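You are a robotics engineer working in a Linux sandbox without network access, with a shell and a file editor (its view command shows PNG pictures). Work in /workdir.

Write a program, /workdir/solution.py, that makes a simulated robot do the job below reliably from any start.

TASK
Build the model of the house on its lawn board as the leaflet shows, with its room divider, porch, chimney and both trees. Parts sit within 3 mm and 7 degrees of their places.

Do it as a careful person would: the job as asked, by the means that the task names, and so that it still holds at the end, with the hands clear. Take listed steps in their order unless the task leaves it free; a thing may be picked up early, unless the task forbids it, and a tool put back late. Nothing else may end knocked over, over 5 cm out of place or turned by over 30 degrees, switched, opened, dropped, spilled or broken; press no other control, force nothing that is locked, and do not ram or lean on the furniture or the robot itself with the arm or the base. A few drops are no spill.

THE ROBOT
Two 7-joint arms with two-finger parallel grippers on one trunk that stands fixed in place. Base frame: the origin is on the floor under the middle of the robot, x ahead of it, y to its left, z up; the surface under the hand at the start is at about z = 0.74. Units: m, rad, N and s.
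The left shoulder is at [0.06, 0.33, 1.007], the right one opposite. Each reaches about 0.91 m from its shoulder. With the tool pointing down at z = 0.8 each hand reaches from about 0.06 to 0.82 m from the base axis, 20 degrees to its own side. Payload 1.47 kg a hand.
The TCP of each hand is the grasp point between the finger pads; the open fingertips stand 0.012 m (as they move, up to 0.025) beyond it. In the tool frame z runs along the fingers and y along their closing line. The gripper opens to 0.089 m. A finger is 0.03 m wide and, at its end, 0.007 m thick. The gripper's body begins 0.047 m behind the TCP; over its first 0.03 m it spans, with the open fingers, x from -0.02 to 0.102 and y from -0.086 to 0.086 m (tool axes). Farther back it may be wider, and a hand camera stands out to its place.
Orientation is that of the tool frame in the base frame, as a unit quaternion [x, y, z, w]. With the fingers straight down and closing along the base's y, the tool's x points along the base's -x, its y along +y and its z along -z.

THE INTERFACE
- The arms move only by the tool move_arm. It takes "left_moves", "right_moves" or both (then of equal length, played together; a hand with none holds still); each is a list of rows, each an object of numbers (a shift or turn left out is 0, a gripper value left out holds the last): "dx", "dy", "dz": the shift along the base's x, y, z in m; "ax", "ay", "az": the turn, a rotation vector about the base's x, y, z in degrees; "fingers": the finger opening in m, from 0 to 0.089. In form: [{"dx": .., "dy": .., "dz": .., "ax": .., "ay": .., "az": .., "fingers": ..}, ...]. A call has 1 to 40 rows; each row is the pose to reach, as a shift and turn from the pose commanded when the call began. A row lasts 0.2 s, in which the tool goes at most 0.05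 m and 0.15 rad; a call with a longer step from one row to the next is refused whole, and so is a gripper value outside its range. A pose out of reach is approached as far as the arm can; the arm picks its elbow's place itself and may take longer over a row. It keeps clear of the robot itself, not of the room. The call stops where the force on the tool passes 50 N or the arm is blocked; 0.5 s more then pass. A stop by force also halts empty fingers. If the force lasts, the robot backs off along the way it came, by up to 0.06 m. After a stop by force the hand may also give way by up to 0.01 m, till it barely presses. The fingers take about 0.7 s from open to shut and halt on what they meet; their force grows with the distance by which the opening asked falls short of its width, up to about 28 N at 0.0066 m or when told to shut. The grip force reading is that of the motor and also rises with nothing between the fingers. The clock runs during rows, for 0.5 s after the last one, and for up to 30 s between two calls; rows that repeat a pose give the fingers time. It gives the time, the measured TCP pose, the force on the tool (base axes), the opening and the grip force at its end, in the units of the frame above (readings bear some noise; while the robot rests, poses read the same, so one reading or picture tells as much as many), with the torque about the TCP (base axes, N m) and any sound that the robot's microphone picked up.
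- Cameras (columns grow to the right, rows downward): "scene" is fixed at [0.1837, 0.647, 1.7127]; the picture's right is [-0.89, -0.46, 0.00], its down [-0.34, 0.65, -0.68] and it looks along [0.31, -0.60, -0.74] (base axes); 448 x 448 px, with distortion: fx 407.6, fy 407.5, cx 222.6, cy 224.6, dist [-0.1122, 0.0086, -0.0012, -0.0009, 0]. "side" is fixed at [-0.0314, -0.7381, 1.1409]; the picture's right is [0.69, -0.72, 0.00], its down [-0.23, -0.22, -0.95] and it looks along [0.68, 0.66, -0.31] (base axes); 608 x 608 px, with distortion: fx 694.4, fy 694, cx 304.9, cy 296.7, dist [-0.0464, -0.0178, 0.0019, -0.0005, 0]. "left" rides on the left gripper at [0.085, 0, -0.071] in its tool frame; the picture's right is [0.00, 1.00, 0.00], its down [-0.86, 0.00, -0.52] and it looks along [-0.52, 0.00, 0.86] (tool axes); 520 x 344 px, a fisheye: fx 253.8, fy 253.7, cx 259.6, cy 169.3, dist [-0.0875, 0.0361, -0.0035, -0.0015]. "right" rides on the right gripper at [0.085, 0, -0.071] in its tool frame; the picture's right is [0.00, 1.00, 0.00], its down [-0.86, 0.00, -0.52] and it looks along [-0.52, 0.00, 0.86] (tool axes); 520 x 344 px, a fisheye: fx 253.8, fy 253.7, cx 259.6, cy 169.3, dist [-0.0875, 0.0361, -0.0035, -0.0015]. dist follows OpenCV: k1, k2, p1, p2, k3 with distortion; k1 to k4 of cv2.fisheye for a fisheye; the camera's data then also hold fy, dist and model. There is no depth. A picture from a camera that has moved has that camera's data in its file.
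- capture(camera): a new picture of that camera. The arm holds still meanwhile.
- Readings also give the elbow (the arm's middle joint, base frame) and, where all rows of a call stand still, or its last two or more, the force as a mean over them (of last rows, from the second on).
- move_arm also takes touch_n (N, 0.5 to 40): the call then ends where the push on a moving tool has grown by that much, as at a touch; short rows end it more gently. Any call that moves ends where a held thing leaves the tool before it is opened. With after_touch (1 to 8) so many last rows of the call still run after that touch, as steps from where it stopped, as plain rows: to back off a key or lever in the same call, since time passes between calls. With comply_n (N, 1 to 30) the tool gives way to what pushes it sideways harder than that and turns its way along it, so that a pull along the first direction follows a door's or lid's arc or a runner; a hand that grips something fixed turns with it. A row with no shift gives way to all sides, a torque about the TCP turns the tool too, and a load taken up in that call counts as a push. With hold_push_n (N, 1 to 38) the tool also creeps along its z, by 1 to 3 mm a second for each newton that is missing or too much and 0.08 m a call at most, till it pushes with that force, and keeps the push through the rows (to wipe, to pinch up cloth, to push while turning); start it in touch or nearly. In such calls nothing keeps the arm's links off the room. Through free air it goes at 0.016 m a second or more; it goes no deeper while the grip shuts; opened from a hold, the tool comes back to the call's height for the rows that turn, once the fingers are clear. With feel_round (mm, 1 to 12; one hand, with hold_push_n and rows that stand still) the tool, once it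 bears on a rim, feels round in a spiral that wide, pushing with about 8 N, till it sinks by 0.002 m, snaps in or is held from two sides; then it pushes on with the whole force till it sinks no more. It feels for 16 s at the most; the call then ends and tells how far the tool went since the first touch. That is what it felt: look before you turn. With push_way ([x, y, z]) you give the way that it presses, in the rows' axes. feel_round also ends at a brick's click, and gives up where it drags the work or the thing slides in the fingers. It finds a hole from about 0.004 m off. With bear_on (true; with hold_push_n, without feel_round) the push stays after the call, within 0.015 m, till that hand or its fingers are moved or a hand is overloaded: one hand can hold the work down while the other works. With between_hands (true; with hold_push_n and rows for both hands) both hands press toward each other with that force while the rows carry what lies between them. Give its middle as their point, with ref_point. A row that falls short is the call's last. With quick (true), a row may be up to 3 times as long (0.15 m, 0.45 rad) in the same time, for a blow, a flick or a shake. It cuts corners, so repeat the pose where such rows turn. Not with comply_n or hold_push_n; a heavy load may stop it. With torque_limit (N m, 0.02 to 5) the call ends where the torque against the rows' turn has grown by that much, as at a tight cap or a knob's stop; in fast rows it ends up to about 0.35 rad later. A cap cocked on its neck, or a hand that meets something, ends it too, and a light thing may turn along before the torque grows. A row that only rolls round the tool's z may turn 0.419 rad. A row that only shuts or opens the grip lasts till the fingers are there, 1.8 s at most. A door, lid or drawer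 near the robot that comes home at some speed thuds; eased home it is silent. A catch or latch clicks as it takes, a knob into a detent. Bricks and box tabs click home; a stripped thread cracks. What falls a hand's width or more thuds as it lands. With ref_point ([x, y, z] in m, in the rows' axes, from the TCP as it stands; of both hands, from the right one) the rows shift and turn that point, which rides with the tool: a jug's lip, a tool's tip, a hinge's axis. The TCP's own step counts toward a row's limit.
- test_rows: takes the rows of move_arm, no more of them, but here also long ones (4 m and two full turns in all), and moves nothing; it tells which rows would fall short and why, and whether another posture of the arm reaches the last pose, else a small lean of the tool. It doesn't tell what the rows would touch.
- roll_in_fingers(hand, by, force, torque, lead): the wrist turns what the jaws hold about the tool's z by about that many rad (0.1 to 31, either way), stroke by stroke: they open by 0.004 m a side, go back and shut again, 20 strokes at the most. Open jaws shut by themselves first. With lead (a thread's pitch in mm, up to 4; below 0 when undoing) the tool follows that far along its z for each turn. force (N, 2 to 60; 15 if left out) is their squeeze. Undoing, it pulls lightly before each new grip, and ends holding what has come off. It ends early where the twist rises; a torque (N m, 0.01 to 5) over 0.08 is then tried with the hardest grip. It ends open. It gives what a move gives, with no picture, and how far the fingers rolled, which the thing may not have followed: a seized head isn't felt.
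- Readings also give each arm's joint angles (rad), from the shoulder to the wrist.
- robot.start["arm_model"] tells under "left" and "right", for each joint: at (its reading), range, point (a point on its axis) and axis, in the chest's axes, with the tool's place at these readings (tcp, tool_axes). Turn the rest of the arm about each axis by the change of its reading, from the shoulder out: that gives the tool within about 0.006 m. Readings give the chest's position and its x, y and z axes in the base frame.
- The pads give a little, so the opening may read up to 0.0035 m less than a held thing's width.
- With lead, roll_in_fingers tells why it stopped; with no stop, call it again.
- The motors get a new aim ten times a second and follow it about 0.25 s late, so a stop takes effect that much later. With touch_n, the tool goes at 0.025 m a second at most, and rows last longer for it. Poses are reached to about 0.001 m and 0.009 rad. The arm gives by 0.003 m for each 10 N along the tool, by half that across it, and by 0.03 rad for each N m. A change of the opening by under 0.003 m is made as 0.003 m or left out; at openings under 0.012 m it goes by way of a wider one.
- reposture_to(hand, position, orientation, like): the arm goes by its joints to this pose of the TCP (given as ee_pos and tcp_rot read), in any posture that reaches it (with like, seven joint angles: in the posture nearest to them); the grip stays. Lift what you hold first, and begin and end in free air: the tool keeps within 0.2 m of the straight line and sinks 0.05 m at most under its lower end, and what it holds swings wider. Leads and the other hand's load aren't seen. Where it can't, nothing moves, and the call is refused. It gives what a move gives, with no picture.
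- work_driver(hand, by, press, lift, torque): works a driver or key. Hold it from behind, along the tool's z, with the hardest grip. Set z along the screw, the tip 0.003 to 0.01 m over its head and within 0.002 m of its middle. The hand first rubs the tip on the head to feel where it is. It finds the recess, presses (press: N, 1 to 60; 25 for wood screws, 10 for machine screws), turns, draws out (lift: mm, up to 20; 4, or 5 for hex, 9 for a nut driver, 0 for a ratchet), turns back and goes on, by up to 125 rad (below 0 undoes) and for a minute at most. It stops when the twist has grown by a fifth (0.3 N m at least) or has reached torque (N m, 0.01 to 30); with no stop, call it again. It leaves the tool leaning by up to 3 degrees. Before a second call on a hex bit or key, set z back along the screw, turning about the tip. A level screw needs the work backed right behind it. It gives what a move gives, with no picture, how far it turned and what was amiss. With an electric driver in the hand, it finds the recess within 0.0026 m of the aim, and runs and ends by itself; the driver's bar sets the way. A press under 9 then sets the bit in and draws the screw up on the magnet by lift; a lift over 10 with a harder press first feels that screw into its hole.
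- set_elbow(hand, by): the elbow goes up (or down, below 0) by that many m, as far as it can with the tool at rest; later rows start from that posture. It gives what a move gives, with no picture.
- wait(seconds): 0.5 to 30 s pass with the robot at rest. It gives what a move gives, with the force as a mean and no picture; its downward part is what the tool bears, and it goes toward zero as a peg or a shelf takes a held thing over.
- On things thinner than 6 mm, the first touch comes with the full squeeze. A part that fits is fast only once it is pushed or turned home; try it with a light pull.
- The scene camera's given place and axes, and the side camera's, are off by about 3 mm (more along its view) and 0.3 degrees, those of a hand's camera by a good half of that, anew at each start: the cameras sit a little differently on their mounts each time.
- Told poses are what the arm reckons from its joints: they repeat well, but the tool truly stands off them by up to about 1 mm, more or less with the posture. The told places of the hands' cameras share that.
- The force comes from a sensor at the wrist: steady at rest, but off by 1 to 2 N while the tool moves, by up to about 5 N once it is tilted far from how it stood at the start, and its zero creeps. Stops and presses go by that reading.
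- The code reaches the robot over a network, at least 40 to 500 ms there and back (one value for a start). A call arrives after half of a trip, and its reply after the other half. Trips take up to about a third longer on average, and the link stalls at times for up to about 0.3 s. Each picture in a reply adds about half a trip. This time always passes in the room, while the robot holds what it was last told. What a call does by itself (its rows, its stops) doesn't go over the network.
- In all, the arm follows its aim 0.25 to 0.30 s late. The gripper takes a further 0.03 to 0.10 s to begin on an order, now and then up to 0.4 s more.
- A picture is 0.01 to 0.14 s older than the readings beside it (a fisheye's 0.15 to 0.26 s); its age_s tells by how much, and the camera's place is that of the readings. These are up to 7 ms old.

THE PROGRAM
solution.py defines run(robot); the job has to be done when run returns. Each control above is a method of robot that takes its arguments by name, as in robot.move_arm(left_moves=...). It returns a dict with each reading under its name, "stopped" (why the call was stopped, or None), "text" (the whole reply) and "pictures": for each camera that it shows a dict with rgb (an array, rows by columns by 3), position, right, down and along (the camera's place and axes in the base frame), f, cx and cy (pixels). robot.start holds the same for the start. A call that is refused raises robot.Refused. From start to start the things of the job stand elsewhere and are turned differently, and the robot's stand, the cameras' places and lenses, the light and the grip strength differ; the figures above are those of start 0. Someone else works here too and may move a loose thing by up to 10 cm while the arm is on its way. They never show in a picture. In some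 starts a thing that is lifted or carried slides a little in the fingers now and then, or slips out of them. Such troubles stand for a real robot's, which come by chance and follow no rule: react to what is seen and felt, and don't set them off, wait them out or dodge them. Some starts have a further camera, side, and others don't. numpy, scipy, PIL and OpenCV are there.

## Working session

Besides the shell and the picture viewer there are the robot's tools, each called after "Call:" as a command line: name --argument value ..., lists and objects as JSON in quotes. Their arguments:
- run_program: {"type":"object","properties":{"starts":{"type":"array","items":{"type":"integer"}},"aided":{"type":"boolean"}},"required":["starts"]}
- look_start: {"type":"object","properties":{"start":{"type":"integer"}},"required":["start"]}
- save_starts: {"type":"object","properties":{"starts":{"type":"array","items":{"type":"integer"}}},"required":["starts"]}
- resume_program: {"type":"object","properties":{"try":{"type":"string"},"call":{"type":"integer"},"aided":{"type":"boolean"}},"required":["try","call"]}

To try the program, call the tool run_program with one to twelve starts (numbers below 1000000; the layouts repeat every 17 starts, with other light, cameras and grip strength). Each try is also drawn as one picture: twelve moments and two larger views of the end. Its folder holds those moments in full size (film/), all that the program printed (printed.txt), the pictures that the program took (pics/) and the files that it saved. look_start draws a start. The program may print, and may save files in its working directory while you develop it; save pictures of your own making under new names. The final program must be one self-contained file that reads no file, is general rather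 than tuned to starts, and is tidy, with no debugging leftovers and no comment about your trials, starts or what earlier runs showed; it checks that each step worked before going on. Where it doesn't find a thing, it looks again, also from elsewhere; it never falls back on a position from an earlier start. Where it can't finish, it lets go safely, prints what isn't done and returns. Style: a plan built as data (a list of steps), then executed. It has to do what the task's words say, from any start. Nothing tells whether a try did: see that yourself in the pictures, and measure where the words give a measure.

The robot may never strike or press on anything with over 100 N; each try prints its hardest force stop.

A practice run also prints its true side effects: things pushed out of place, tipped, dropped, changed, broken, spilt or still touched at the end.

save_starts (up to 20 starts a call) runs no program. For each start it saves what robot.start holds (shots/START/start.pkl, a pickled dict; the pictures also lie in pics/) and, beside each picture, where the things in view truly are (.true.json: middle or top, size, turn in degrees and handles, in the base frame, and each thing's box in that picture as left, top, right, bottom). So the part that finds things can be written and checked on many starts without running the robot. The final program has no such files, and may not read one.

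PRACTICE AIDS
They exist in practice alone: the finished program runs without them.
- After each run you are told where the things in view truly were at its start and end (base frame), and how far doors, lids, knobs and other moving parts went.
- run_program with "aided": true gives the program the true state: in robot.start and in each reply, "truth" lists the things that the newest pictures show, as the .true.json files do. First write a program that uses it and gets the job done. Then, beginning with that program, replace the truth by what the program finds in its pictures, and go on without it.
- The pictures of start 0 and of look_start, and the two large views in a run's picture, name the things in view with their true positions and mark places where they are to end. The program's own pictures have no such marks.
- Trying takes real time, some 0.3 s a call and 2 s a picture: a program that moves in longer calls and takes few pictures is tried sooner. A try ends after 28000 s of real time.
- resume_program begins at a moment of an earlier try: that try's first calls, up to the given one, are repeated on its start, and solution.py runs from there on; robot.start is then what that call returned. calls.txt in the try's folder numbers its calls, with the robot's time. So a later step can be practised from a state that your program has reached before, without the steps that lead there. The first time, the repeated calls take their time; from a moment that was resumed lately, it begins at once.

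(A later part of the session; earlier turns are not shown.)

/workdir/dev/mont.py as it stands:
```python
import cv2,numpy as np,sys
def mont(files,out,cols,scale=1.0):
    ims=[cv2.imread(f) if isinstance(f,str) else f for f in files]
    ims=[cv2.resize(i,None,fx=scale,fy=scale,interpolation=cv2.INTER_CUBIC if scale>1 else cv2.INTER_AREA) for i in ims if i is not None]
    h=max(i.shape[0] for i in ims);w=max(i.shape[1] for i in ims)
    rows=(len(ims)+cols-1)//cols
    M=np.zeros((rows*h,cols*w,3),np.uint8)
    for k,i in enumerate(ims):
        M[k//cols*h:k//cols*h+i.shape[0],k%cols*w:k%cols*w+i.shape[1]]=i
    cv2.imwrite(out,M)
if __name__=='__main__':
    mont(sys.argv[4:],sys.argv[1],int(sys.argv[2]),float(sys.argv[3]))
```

```bash
cd /workdir; cat src/4_arms.py; cat src/3_vision.py | sed -n 1,400p
```

```text
# ---------------------------------------------------------------------------- the arms

DOWN = np.diag([-1.0, 1.0, -1.0])
WIDE_OPEN = 0.089
HAND_LENGTH, WRIST_OFFSET, ARM_LENGTH = 0.247, 0.076, 0.649
RESTING = np.array([0.3, 0.5])      # where an idle hand waits: ahead, and out to its side


class Arm:
    """The joints of one arm, and the poses that it can reach."""

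    def __init__(self, start, side):
        model = start["arm_model"][side]
        chest = pose(start["chest position"], np.transpose(start["chest axes"]))
        self.zero = np.array(model["at"])
        self.limits = np.transpose(model["range"]) + [[0.2], [-0.2]]
        self.limits[0, [3, 5]] = 0.55, 0.3      # the elbow and the wrist stay a little bent
        self.points = apply(chest, np.array(model["point"]))
        self.axes = unit(np.array(model["axis"]) @ chest[:3, :3].T)
        self.tool = chest @ pose(model["tcp"], np.transpose(model["tool_axes"]))
        self.shoulder, self.outward = self.points[0], np.sign(self.points[0, 1])

    def stretch(self, tools):
        """How far the arm must be stretched for these poses of the tool; at 1 it is straight, or meets the idle one."""
        along = tools[..., :3, 2]
        wrist = tools[..., :3, 3] - HAND_LENGTH * along
        height = np.sum((self.shoulder - wrist) * along, axis=-1)
        aside = np.linalg.norm(self.shoulder - wrist - height[..., None] * along, axis=-1)
        room = np.linalg.norm([wrist[..., :2], tools[..., :2, 3]] - RESTING * [1, -self.outward], axis=-1).min(axis=0)
        return np.maximum(np.hypot(height, aside - WRIST_OFFSET) / ARM_LENGTH, 1 + 5 * (0.31 - room))

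    def roll(self, tools):
        """Roughly the angle of the last joint: zero when the camera is on the far side of the hand."""
        outward = tools[..., :3, 3] - HAND_LENGTH * tools[..., :3, 2] - self.shoulder
        sideways = np.cross(Z, outward)
        return np.arctan2(np.sum(tools[..., :3, 0] * sideways, axis=-1), -np.sum(tools[..., :3, 1] * sideways, axis=-1))

    def forward(self, joints):
        frame, points, axes = np.eye(4), [], []
        for point, axis, rotation in zip(self.points, self.axes, turn(self.axes * (joints - self.zero)[:, None])):
            points.append(apply(frame, point))
            axes.append(frame[:3, :3] @ axis)
            frame = frame @ pose(point - rotation @ point, rotation)
        return frame @ self.tool, np.array(points), np.array(axes)

    def follow(self, path, joints):
        """The joint angles at the end of a path, with the elbow kept as it is; None if it is out of reach."""
        for goal in path:
            for _ in range(25):
                tool, points, axes = self.forward(joints)
                error = np.r_[goal[:3, 3] - tool[:3, 3], 0.3 * turn_vector(goal[:3, :3] @ tool[:3, :3].T)]
                if np.linalg.norm(error) < MM:
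                    break
                slopes = np.vstack([np.cross(axes, tool[:3, 3] - points).T, 0.3 * axes.T]) * (np.arange(7) != 2)
                step = slopes.T @ np.linalg.solve(slopes @ slopes.T + 1e-4 * np.eye(6), error)
                joints = np.clip(joints + step * min(1, 0.4 / np.abs(step).max()), *self.limits)
            else:
                return None
        return joints

    def posture(self, goal):
        """Joint angles with the elbow up that reach a pose, or None."""
        outward = goal[:3, 3] - HAND_LENGTH * goal[:3, 2] - self.shoulder
        heading, mirror = np.arctan2(outward[1], outward[0]), self.axes[0, 2]
        return self.follow([goal], np.array([heading * mirror, 0.4, 0, 1.5, 0, 1.2, -self.roll(goal) * mirror]))


class Hand:
    """Moves one gripper and knows where it is."""

    def __init__(self, robot, side):
        self.robot, self.side, self.arm = robot, side, Arm(robot.start, side)
        self.outward, self.tool = self.arm.outward, Thing("tool", None)
        self.read(robot.start)
        self.mount = inverse(self.frame) @ View(robot.start["pictures"][side], np.eye(4)).frame
        self.correction, self.grey, self.pinch = np.eye(4), np.full(3, 140.0), None

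    @property
    def frame(self):
        return self.tool.frame

    def read(self, reply):
        rotation = Rotation.from_quat(reply[f"{self.side}_tcp_rot"]).as_matrix()
        self.tool.frame = pose(reply[f"{self.side}_ee_pos"], rotation)
        self.width, self.joints = reply[f"{self.side}_grip_width"], np.array(reply[f"{self.side}_joint angles"])

    def rows(self, path, **extra):
        rows, twist = [], np.zeros(3)
        for frame in path:
            shift = frame[:3, 3] - self.frame[:3, 3]
            short = np.degrees(turn_vector(frame[:3, :3] @ self.frame[:3, :3].T))
            twist = min(short, short - 360 * unit(short), key=lambda way: np.linalg.norm(way - twist))
            rows.append(dict(zip(("dx", "dy", "dz", "ax", "ay", "az"), np.r_[shift, twist].tolist()), **extra))
        return {f"{self.side}_moves": rows}

    def order(self, control, **arguments):
        try:
            reply = getattr(self.robot, control)(**arguments)
        except self.robot.Refused as refusal:
            raise Trouble(f"the {self.side} arm refused: {refusal}")
        if control != "test_rows":
            self.read(reply)
        return reply

    def can_follow(self, path):
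        return "short" not in self.order("test_rows", **self.rows(path))["text"]

    def move(self, *corners, step=0.035, touch=None, **extra):
        """Goes through these poses in straight lines; tells whether it got there without a touch."""
        path = trace([self.frame, *corners], step) + [corners[-1]]
        for part in np.array_split(path, (len(path) + 19) // 20):
            reply = self.order("move_arm", **self.rows(part, **extra), **({"touch_n": touch} if touch else {}))
            if reply["stopped"] and touch and "as much as was asked" in reply["stopped"]:
                return False
            if reply["stopped"]:
                raise Trouble(reply["stopped"].split(";")[0])
            if "out of reach" in reply["text"]:
                back = 0.015 * unit((self.arm.shoulder - self.frame[:3, 3]) * [1, 1, 0]) + 0.01 * Z
                self.order("move_arm", **self.rows([shifted(self.frame, back)] * 2), touch_n=5)
                raise Trouble(f"the {self.side} hand can't reach that far")
        if not touch and gap(self.frame, corners[-1])[0] > 0.003:       # the arm had given way to a push before
            self.order("move_arm", **self.rows(trace([self.frame, corners[-1]], 0.01)))
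        return True

    def shift(self, way, **options):
        return self.move(shifted(self.frame, way), **options)

    def approach(self, goal):
        """Goes gently to a pose that is close to the table or the work."""
        if not self.move(goal, step=0.005, touch=5):
            if gap(self.frame, goal)[0] > 0.004:
                raise Trouble("the fingers met something")
            self.shift(1.5 * MM * Z)

    def hover(self, height):
        """Feels for the surface that should be this far under the fingertips, and goes to that height over it."""
        start = self.frame
        missed = self.shift(-(height + 0.003) * Z, step=1.5 * MM, touch=3)
        self.move(start if missed else shifted(self.frame, height * Z))

    def rub(self, way, force):
        """Moves along a way while pressing down, and lifts off."""
        path = trace([self.frame, shifted(self.frame, way)], 0.005)
        self.order("move_arm", **self.rows([self.frame] * 3 + path + path[-1:]), hold_push_n=force, push_way=[0, 0, -1])
        with suppress(Trouble):     # to the robot, what both fingertips have pressed on counts as held
            self.shift(0.015 * Z, step=0.005)

    def grip(self, opening):
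        self.order("move_arm", **self.rows([self.frame] * 2, fingers=float(opening)))

    def reposture(self, goal, joints):
        self.order("reposture_to", hand=self.side, position=goal[:3, 3].tolist(), like=joints.tolist(),
                   orientation=Rotation.from_matrix(goal[:3, :3]).as_quat().tolist())

    def outline(self):
        """The fingers and the rest of the gripper as things."""
        opening = round(self.width, 3)
        return [Thing("fingers", finger_shape(opening), self.frame), Thing("body", gripper_shade(opening), self.frame)]

    def look(self):
        view = View(self.robot.capture(camera=self.side)["pictures"][self.side], self.correction)
        self.tool.frame = view.frame @ inverse(self.mount @ self.correction)
        view.grey = self.grey
        return view

    def calibrate(self, views):
        """Finds how the camera really sits, from where the open fingers appear in its pictures."""
        errors = []
        for view in views:
            told = view.frame
            fingers = Thing("fingers", finger_shape(round(self.width, 4)), told @ inverse(self.mount))
            others, view.grippers = view.grippers, []
            fit([Freedom([view], 3, 0.15, pivot=view.origin), Freedom([fingers], 0.01, 0.01)], [view], [],
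                reaches=(10, 6, 4, 2, 2))
            error, view.frame, view.grippers = inverse(told) @ view.frame, told, others
            errors.append(np.r_[error[:3, 3], turn_vector(error[:3, :3])])
        error = np.median(errors, axis=0)
        self.correction, self.grey = pose(error[:3], turn(error[3:])), np.median([view.grey for view in views], axis=0)
        for view in views:
            view.frame = view.frame @ self.correction


# ---------------------------------------------------------------------------- the gripper

def finger_reach(opening):
    """How far the fingertips stand beyond the TCP."""
    return np.sqrt(0.055 ** 2 - (opening / 2 - 0.009) ** 2) - 0.0292


@lru_cache(maxsize=None)
def finger_shape(opening):
    """The two fingers in the tool's frame."""
    inner, tip = opening / 2 / MM + 0.2, finger_reach(opening) / MM - 2.5
    outline = [(-16, tip - 40), (16, tip - 40), (16, tip - 2.7), (13.3, tip), (-13.3, tip), (-16, tip - 2.7)]
    return Shape([solid for side in (-1, 1) for solid in (
        plate(outline, (side * inner, side * (inner + 5.9)), "black"),
        box((-8, 8), (side * (inner + 4), side * (inner + 12.7)), (tip - 40, tip - 8), "black"))])


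def gripper_boxes(opening):
    """Boxes around the fingers, knuckles, body, camera and wrist: lower and upper corners."""
    inner, tip = opening / 2 / MM, finger_reach(opening) / MM
    boxes = []
    for half, ys, zs in ((15, (0, 7), (tip - 42, tip)), (10, (0, 14), (tip - 42, tip - 8)),
                         (18, (3, 20), (tip - 58, tip - 41)), (18, (3, 34), (-50, tip - 52)),
                         (12, (3, 44), (-60, tip - 59))):
        for side in (-1, 1):
            low, high = sorted(side * (inner + y) for y in ys)
            boxes.append([(-half, low, zs[0]), (half, high, zs[1])])
    boxes += [[(-22, -58, -75), (22, 58, -46)], [(-38, -58, -140), (38, 58, -70)],
              [(66, -24, -98), (106, 24, -56)], [(30, -10, -135), (85, 10, -85)],
              [(-68, -24, -135), (-30, 24, -95)], [(-48, -48, -200), (48, 48, -135)],
              [(-85, -85, -310), (85, 85, -200)]]
    return np.array(boxes) * MM


@lru_cache(maxsize=None)
def gripper_shade(opening):
    """All of the gripper that can hide something from a camera, fingers apart."""
    boxes = gripper_boxes(opening)[4:-1] / MM
    return Shape([box(*zip(*corners), "black") for corners in boxes], spacing=20 * MM)


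# ---------------------------------------------------------------------------- vision

COLOUR_TABLE = np.array(list(COLOURS.values()))
TABLE_COLOUR, WHITE, BLACK, HOLE, SOIL = map(COLOUR_NAMES.index, ("table", "white", "black", "hole", "soil"))
UNKNOWN = -1
COARSE = 2          # pixels to a cell of the colour maps


class View:
    """One picture of a hand camera."""

    def __init__(self, picture, correction):
        axes = np.array([picture["right"], picture["down"], picture["along"]]).T
        self.frame = pose(picture["position"], Rotation.from_matrix(axes).as_matrix()) @ correction
        self.image = np.asarray(picture["rgb"], np.float32)
        self.focal = np.array([picture["f"], picture.get("fy", picture["f"])])
        self.centre = np.array([picture["cx"], picture["cy"]])
        self.distortion = np.append(np.asarray(picture["dist"])[::-1], 1)
        self.grey, self.table, self.grippers = None, None, []
        self._maps = None

    @property
    def origin(self):
        return self.frame[:3, 3]

    def project(self, points):
        local = (points - self.origin) @ self.frame[:3, :3]
        aside = np.hypot(local[..., 0], local[..., 1]) + 1e-12
        angle = np.minimum(np.arctan2(aside, local[..., 2]), 1.5)
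        scale = angle * np.polyval(self.distortion, angle ** 2) / aside
        return local[..., :2] * scale[..., None] * self.focal + self.centre

    def rays(self, pixels):
        flat = (pixels - self.centre) / self.focal
        bent = np.linalg.norm(flat, axis=-1, keepdims=True)
        angles = np.linspace(0, 1.5, 300)
        angle = np.interp(bent, angles * np.polyval(self.distortion, angles ** 2), angles)
        return np.concatenate([unit(flat) * np.sin(angle), np.cos(angle)], axis=-1) @ self.frame[:3, :3].T

    def shows(self, pixels, border=0):
        size = np.array(self.image.shape[1::-1]) - 1
        inside = np.all((pixels >= border) & (pixels <= size - border), axis=-1)
        return inside & (np.linalg.norm(pixels - self.centre, axis=-1) < 250 - border)

    def colours(self, pixels):
        maps = pixels.astype(np.float32)
        return cv2.remap(self.image, maps[..., 0], maps[..., 1], cv2.INTER_LINEAR,
                         borderMode=cv2.BORDER_REPLICATE)

    def tints(self, colours):
        logs = np.log(colours * (140 / self.grey) + 6) - np.log(146)
        return np.stack([logs[..., 0] - logs[..., 1], logs[..., 2] - logs[..., 1], logs.mean(axis=-1)], axis=-1)

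    def likeness(self, colours, kinds, shade=0):
        """How much colours look like those of the kit, from 0 to 1; shade is an allowance for dark ones."""
        table = COLOUR_TABLE[kinds]
        misfit = self.tints(colours) - table[..., :3]
        misfit = np.sum((misfit / table[..., 3:] / (1 + shade * np.maximum(-misfit[..., 2:], 0))) ** 2, axis=-1)
        return np.where(kinds == UNKNOWN, 0.5, 1 / (1 + (misfit / 9) ** 2))

    def cast(self, rays, things):
        """Distance, colour and surface normal of what the model holds along these rays."""
        distance = np.where(rays[:, 2] < -0.05, (self.table - self.origin[2]) / np.minimum(rays[:, 2], -0.05), 9.0)
        colour = np.where(distance < 9, TABLE_COLOUR, UNKNOWN)
        normal = np.tile(Z, (len(rays), 1))
        for thing in dict.fromkeys((*things, *self.grippers)):
            towards = thing.middle - self.origin
            near = np.flatnonzero(towards @ towards - np.maximum(rays @ towards, 0) ** 2 < thing.shape.radius ** 2)
            if len(near):
                rotation = thing.frame[:3, :3]
< truncated lines 296-335 >
...) - shape.edge_points
    first, second = (np.sum(normals * sight, axis=1) > 0 for normals in shape.edge_normals)
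    span = np.linalg.norm(np.cross(shape.edge_ways, sight), axis=1) / np.sum(sight ** 2, axis=1)
    spacing = 4 if shape.radius > 0.09 else 2
    keep = ((first != second) | (first & shape.edge_sharp)) & (shape.edge_rank * span * view.focal[0] > spacing)
    points, ways = apply(thing.frame, shape.edge_points[keep]), shape.edge_ways[keep] @ thing.frame[:3, :3].T
    keep = view.shows(view.project(points), 4)
    points, ways = points[keep], ways[keep]

    sight = points - view.origin
    distance = np.linalg.norm(sight, axis=1)
    aside = unit(np.cross(sight, ways))
    nudge = aside * (distance * 1.5 / view.focal[0])[:, None]
    hit = view.cast(unit(np.vstack([sight, sight - nudge, sight + nudge])), things)
    depth, kinds, normals = (np.split(values, 3) for values in hit)
    differ = (kinds[1] != kinds[2]) | (np.sum(normals[1] * normals[2], axis=1) < 0.8) \
        | (np.abs(depth[1] - depth[2]) > 0.01)
    keep = (depth[0] > distance - 0.5 * MM) & differ & ((kinds[1] != BLACK) | (kinds[2] != BLACK))
    if not keep.any():
        return np.zeros((0, 3)), np.zeros((0, 3)), np.zeros(0), np.zeros(0), np.zeros(0, bool)
    points, ways, aside, before, after = (v[keep] for v in (points, ways, aside, kinds[1], kinds[2]))

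    pixels = view.project(points)
    along = unit(view.project(points + 0.1 * MM * ways) - pixels)
    across = along[:, ::-1] * [1, -1]
    scale = np.sum((view.project(points + 0.1 * MM * aside) - pixels) * across, axis=1) / (0.1 * MM)
    across *= np.sign(scale)[:, None]
    steps = np.arange(-reach - 2.5, reach + 2.6, 0.5)
    lines = pixels[:, None] + steps[:, None] * across[:, None]
    colours = sum(view.colours(lines + k * along[:, None]) for k in (-1, 0, 1)) / 3
    change = np.linalg.norm(colours[:, 4:] - colours[:, :-4], axis=2)
    lower, middle, upper = change[:, 2:-4], change[:, 3:-3], change[:, 4:-2]
    likely = (view.likeness(colours[:, :-10], before[:, None], shade) + 0.1) \
        * (view.likeness(colours[:, 10:], after[:, None], shade) + 0.1)
    worth = middle / (middle + 20) * np.sqrt(likely) * ((middle >= lower) & (middle > upper) & (middle > 5))
    best = np.arange(len(points)), np.argmax(worth / (1 + (steps[5:-5] / reach) ** 2), axis=1)
    finer = 0.25 * (lower - upper)[best] / np.minimum((lower + upper - 2 * middle)[best], -1e-6)
    offsets = steps[5:-5][best[1]] + np.clip(finer, -0.25, 0.25)
    return points, aside * np.abs(scale)[:, None], offsets, worth[best], before != after


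class Freedom:
    """Things, or a camera, that may be off as one: by about shift (mm) and tilt (degrees)."""

    def __init__(self, members, shift, tilt, axes=np.eye(3), pivot=None):
        self.members, self.axes = members, axes
        self.pivot = members[0].middle if pivot is None else pivot
        self.spread = np.r_[np.ones(3) * MM * shift, np.ones(3) * np.radians(tilt)]

    def slopes(self, points, ways):
        return np.hstack([ways @ self.axes, np.cross(points - self.pivot, ways) @ self.axes])

    def moved(self, frame, change):
        return shifted(turned(frame, turn(self.axes @ change[3:]), self.pivot), self.axes @ change[:3])


def fit(freedoms, views, things, reaches=(8, 5, 3, 2, 2)):
    """Moves things and cameras until the model's edges lie on those in the pictures.

    Gives, for each of the things, how many of its edge points were found and how many were sought.
    """
    starts = {member: member.frame for freedom in freedoms for member in freedom.members}
    movers = [member for member in starts if isinstance(member, Thing)]
    pairs, things = list(itertools.product(views, movers)), [*movers, *things]
    stiffness = np.diag(np.concatenate([freedom.spread for freedom in freedoms]) ** -2)
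    change = np.zeros(len(stiffness))
    for reach in reaches:
        found = [find_edges(view, thing, things, reach) for view, thing in pairs]
        slopes = np.vstack([np.hstack([each.slopes(*edges[:2]) * ((thing in each.members) - (view in each.members))
                                       for each in freedoms]) for (view, thing), edges in zip(pairs, found)])
        offsets, worth, distinct = (np.concatenate([edges[k] for edges in found]) for k in (2, 3, 4))
        step = np.zeros(len(change))
        for width in np.geomspace(reach, max(0.7, reach / 4), 5):
            weights = worth / (1 + ((offsets - slopes @ step) / width) ** 2) ** 2
            step = np.linalg.solve(slopes.T @ (slopes * weights[:, None]) + stiffness,
                                   slopes.T @ (weights * offsets) - stiffness @ change)
        change += step
        for member, frame in starts.items():
            for freedom, share in zip(freedoms, change.reshape(-1, 6)):
                frame = freedom.moved(frame, share) if member in freedom.members else frame
            member.frame = frame
    agree = distinct & (np.abs(offsets - slopes @ step) < 1.3) & (worth > 0.15)
    owners = np.repeat([movers.index(thing) for _, thing in pairs], [len(edges[0]) for edges in found])
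    return {thing: np.array([agree[owners == k].sum(), distinct[owners == k].sum()]) for k, thing in enumerate(movers)}


def contrasts(view, thing, things, count=400):
    """For spots all over what can be seen of a thing: by how much its colour fits the picture better than that of
    what is behind it, from -1 to 1, and what share of its outline each stands for."""
    shape, frame = thing.shape, thing.frame
    sight = apply(frame, shape.points[:count]) - view.origin
    shares = -np.sum(unit(sight) * (shape.normals[:count] @ frame[:3, :3].T), axis=1)
    sight, kinds, shares = (each[shares > 0] for each in (sight, shape.point_colours[:count], shares))
    depth, behind, _ = view.cast(unit(sight), [other for other in things if other is not thing])
    pixels = view.project(view.origin + sight)
    colours = view.colours(pixels[None])[0]
    seen = view.shows(pixels) & (depth > np.linalg.norm(sight, axis=1) - 0.5 * MM)
    return view.likeness(colours, kinds, 1.2) - view.likeness(colours, behind, 1.2), seen * shares / shares.sum()


def support(thing, views, things):
    """How well the pictures bear out a thing, by its edges and its colours; one edge point counts about 1."""
    total = 0
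    for view in views:
        offsets, worth, distinct = find_edges(view, thing, things, 2, shade=1.2)[2:]
        total += distinct @ (2 * worth * np.exp(-offsets ** 2 / 2) - 0.6)
        total += 100 * np.dot(*contrasts(view, thing, things))
    return total


def see_through(thing, views, things):
    """The largest share of a thing's outline in which a picture shows what should be behind it."""
    return max(shares @ (gains < -0.4) for gains, shares in (contrasts(view, thing, things) for view in views))


def visible(view, points, things):
    sight = points - view.origin
    free = view.cast(unit(sight), things)[0] > np.linalg.norm(sight, axis=1) - 1.5 * MM
    return free & view.shows(view.project(points))


def colour_match(group, views, things, count=200):
    """The share of a group's visible surface that has the right colour, and its size in pixels."""
    right = size = 0
    for view, thing in itertools.product(views, group):
        shape, frame = thing.shape, thing.frame
        points, normals = apply(frame, shape.points[:count]), shape.normals[:count] @ frame[:3, :3].T
        sight = view.origin - points
        pixels = np.maximum(np.sum(sight * normals, axis=1), 0) / np.linalg.norm(sight, axis=1) ** 3 \
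            * shape.area / count * view.focal[0] ** 2 * visible(view, points, [*group, *things])
        right += pixels @ view.likeness(view.colours(view.project(points)[None])[0], shape.point_colours[:count])
        size += pixels.sum()
    return right / max(size, 1), size


class Evidence:
    """How much better a group of things would explain a picture, within some bounds, than the rest of the model."""

    def __init__(self, view, others, bounds):
        self.view = view
        self.rays, valid, likeness, gleam = view.maps()
        depth, colour, _ = view.cast(self.rays.reshape(-1, 3), others)
        self.depth, colour = depth.reshape(valid.shape), colour.reshape(valid.shape)
        spots = (view.origin + self.rays * self.depth[..., None])[..., :2]
        self.inside = np.all((spots > bounds[0]) & (spots < bounds[1] + 0.03), axis=-1)
        outline = cv2.morphologyEx(colour.astype(np.int16), cv2.MORPH_GRADIENT, np.ones((3, 3), np.uint8)) > 0
        expected = np.take_along_axis(likeness, colour[..., None], axis=2)
        gain = likeness - np.maximum(expected, 0.35)
        gain[gleam & (likeness[..., WHITE] > 0.3) & np.isin(colour, (TABLE_COLOUR, WHITE)), WHITE] = 0.65
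        doubtful = outline | (spots[..., 0] < bounds[0, 0])
        self.gain = np.where(doubtful[..., None], np.minimum(gain, 0), gain) * (valid & (colour != BLACK))[..., None]

    def seeds(self, colour):
        """Origins and directions of the rays to the cells that have this colour and are unexplained."""
        cells = cv2.erode((self.gain[..., colour] > 0.3).astype(np.uint8), np.ones((2, 2), np.uint8))
        rays = self.rays[(cells > 0) & self.inside]
        return np.hstack([np.tile(self.view.origin, (len(rays), 1)), rays])

    def score(self, points, normals, colours, areas):
        """The gain, in pixels, from surface points of several trial poses."""
        view = self.view
        sight = view.origin - points
        distance = np.linalg.norm(sight, axis=-1)
        cells = np.floor((view.project(points) + 0.5) / COARSE).astype(int)
        column, row = (np.clip(cells[..., k], 0, self.depth.shape[1 - k] - 1) for k in (0, 1))
        seen = (column == cells[..., 0]) & (row == cells[..., 1]) & (distance < self.depth[row, column] + 0.006)
        pixels = np.maximum(np.sum(sight * normals, axis=-1), 0) / distance ** 3 * areas * view.focal[0] ** 2
        return np.sum(self.gain[row, column, colours] * pixels * seen, axis=-1)


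class Search:
    """Looks for a group of things by their colours, trying many poses of the first of them."""

    def __init__(self, group, views, things, bounds):
        self.bounds, self.random = bounds, np.random.default_rng(int(views[-1].image.sum()))
        self.evidence = [Evidence(view, [thing for thing in things if thing not in group], bounds) for view in views]
        self.places = [np.eye(4) if thing is group[0] else inverse(group[0].frame) @ thing.frame for thing in group]
        count = 150 if len(group) == 1 else 80
        parts = [(apply(place, shape.points[:count]), shape.normals[:count] @ place[:3, :3].T,
                  shape.point_colours[:count], np.full(count, shape.area / count))
                 for place, shape in zip(self.places, (thing.shape for thing in group))]
        self.points, self.normals, self.colours, self.areas = map(np.concatenate, zip(*parts))
        self.middle, self.is_round = group[0].shape.middle, TURNS_ALIKE.get(group[0].name, 2) > 2
        self.odds = group[0].odds
        self.axis = np.outer((0, 2), self.middle)

    def above(self, height):
        """The same search, by the upper part of the thing alone."""
        search, keep = copy(self), self.points[:, 2] > height
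        for name in ("points", "normals", "colours", "areas"):
            setattr(search, name, getattr(self, name)[keep])
        return search

    def rate(self, frames):
        """The gain, in pixels, at each of these poses."""
        rotations = np.swapaxes(frames[:, :3, :3], 1, 2)
        points, normals = self.points @ rotations + frames[:, None, :3, 3], self.normals @ rotations
        return np.sum([each.score(points, normals, self.colours, self.areas) for each in self.evidence], axis=0)

    def guesses(self, rests, count=4000):
        """Poses, turned and slid from resting ones, that cover a pixel of one of the group's main colours."""
        shares = np.bincount(self.colours, self.areas * (self.colours != SOIL))
        colours, found = np.flatnonzero(shares > 0.4 * shares.max()), [np.zeros((0, 4, 4))]
        for colour in colours:
            seeds = np.vstack([each.seeds(colour) for each in self.evidence])
            if len(seeds):
                seeds, frames, points = (self.random.choice(each, count // len(colours))
                                         for each in (seeds, rests, self.points[self.colours == colour]))
                frames[:, :3, :3] = turn(self.random.uniform(0, 2 * np.pi, (len(frames), 1)) * Z) @ frames[:, :3, :3]
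                points = np.einsum("nij,nj->ni", frames[:, :3, :3], points)
                reach = (points[:, 2] + frames[:, 2, 3] - seeds[:, 2]) / seeds[:, 5]
                frames[:, :2, 3] = (seeds[:, :3] + reach[:, None] * seeds[:, 3:] - points)[:, :2]
                found.append(frames)
        return np.concatenate(found)

    def best(self, frames, count):
        """The few of these poses that gain most, within the bounds, unlike each other and spread out; best first."""
        middles = frames[:, :3, :3] @ self.middle + frames[:, :3, 3]
        inside = np.all((middles[:, :2] > self.bounds[0]) & (middles[:, :2] < self.bounds[1]), axis=1)
        frames, middles, chosen = frames[inside], middles[inside], []
        gains = self.rate(frames) if len(frames) else np.zeros(0)
        for k in np.argsort(-np.minimum(gains, gains * self.odds(middles)))[:2000]:
            rivals = [other for other in chosen if np.linalg.norm(middles[other] - middles[k]) < 0.06]
            if len(chosen) < count and len(rivals) < count / 2 \
                    and all(self.differ(*frames[[k, other]]) for other in rivals):
                chosen.append(k)
        return frames[chosen]

    def differ(self, first, second):
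        """Whether two poses are unlike, whichever way the thing is turned round its own axis."""
        return np.abs(apply(first, self.axis) - apply(second, self.axis)).max() > 0.012 \
            or not self.is_round and abs(first[:3, 0] @ second[:3, 0]) < 0.92

    def improve(self, frames, shift, tilt, keep=12, rounds=7, tries=30):
        """Lets the best few poses climb by ever smaller random steps; best first."""
        best, spread = self.best(frames, keep), np.r_[np.array(shift) * MM, np.radians(tilt)]
        for size in np.geomspace(1, 0.12, rounds) if len(best) else ():
            steps = self.random.normal(size=(len(best) * tries, 6)) * spread * size
            steps[::tries] = 0
            trials = np.repeat(best, tries, axis=0)
            middles = trials[:, :3, :3] @ self.middle + trials[:, :3, 3] + steps[:, :3]
            trials[:, :3, :3] = turn(steps[:, 3:]) @ trials[:, :3, :3]
            trials[:, :3, 3] = middles - trials[:, :3, :3] @ self.middle
            gains = self.rate(trials).reshape(len(best), tries)
            best = trials.reshape(len(best), tries, 4, 4)[np.arange(len(best)), gains.argmax(axis=1)]
        return self.best(best, keep)
```

View /workdir/runs/023_start148/film.png

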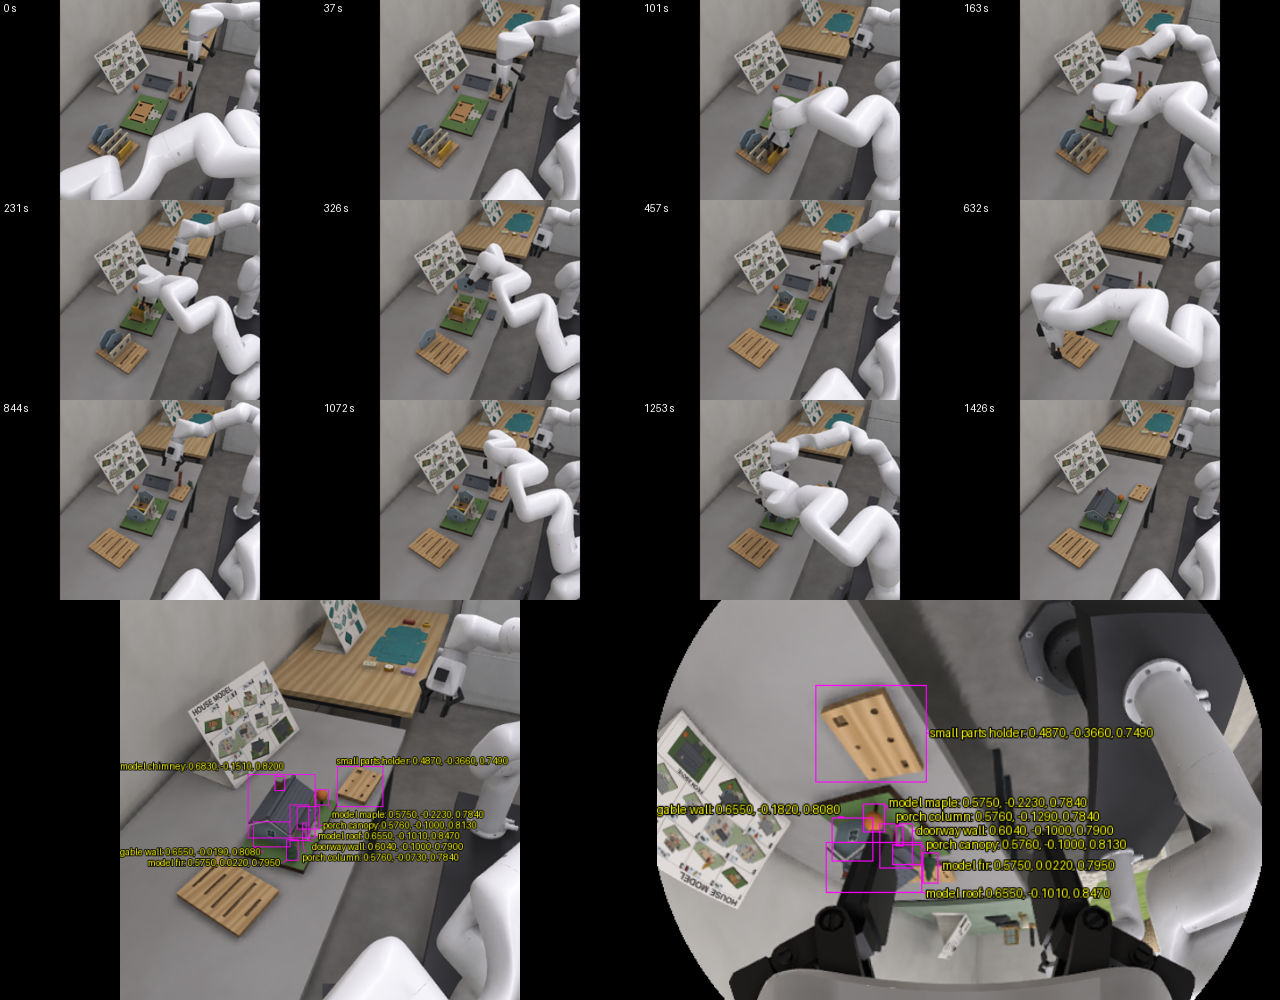

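```bash
cd /workdir/dev; export OMP_NUM_THREADS=1 OPENBLAS_NUM_THREADS=1; D=0.45 python3 cl.py 23.148 440 1120 0.56 -0.10 0.79 0.07
```

```text
90
```

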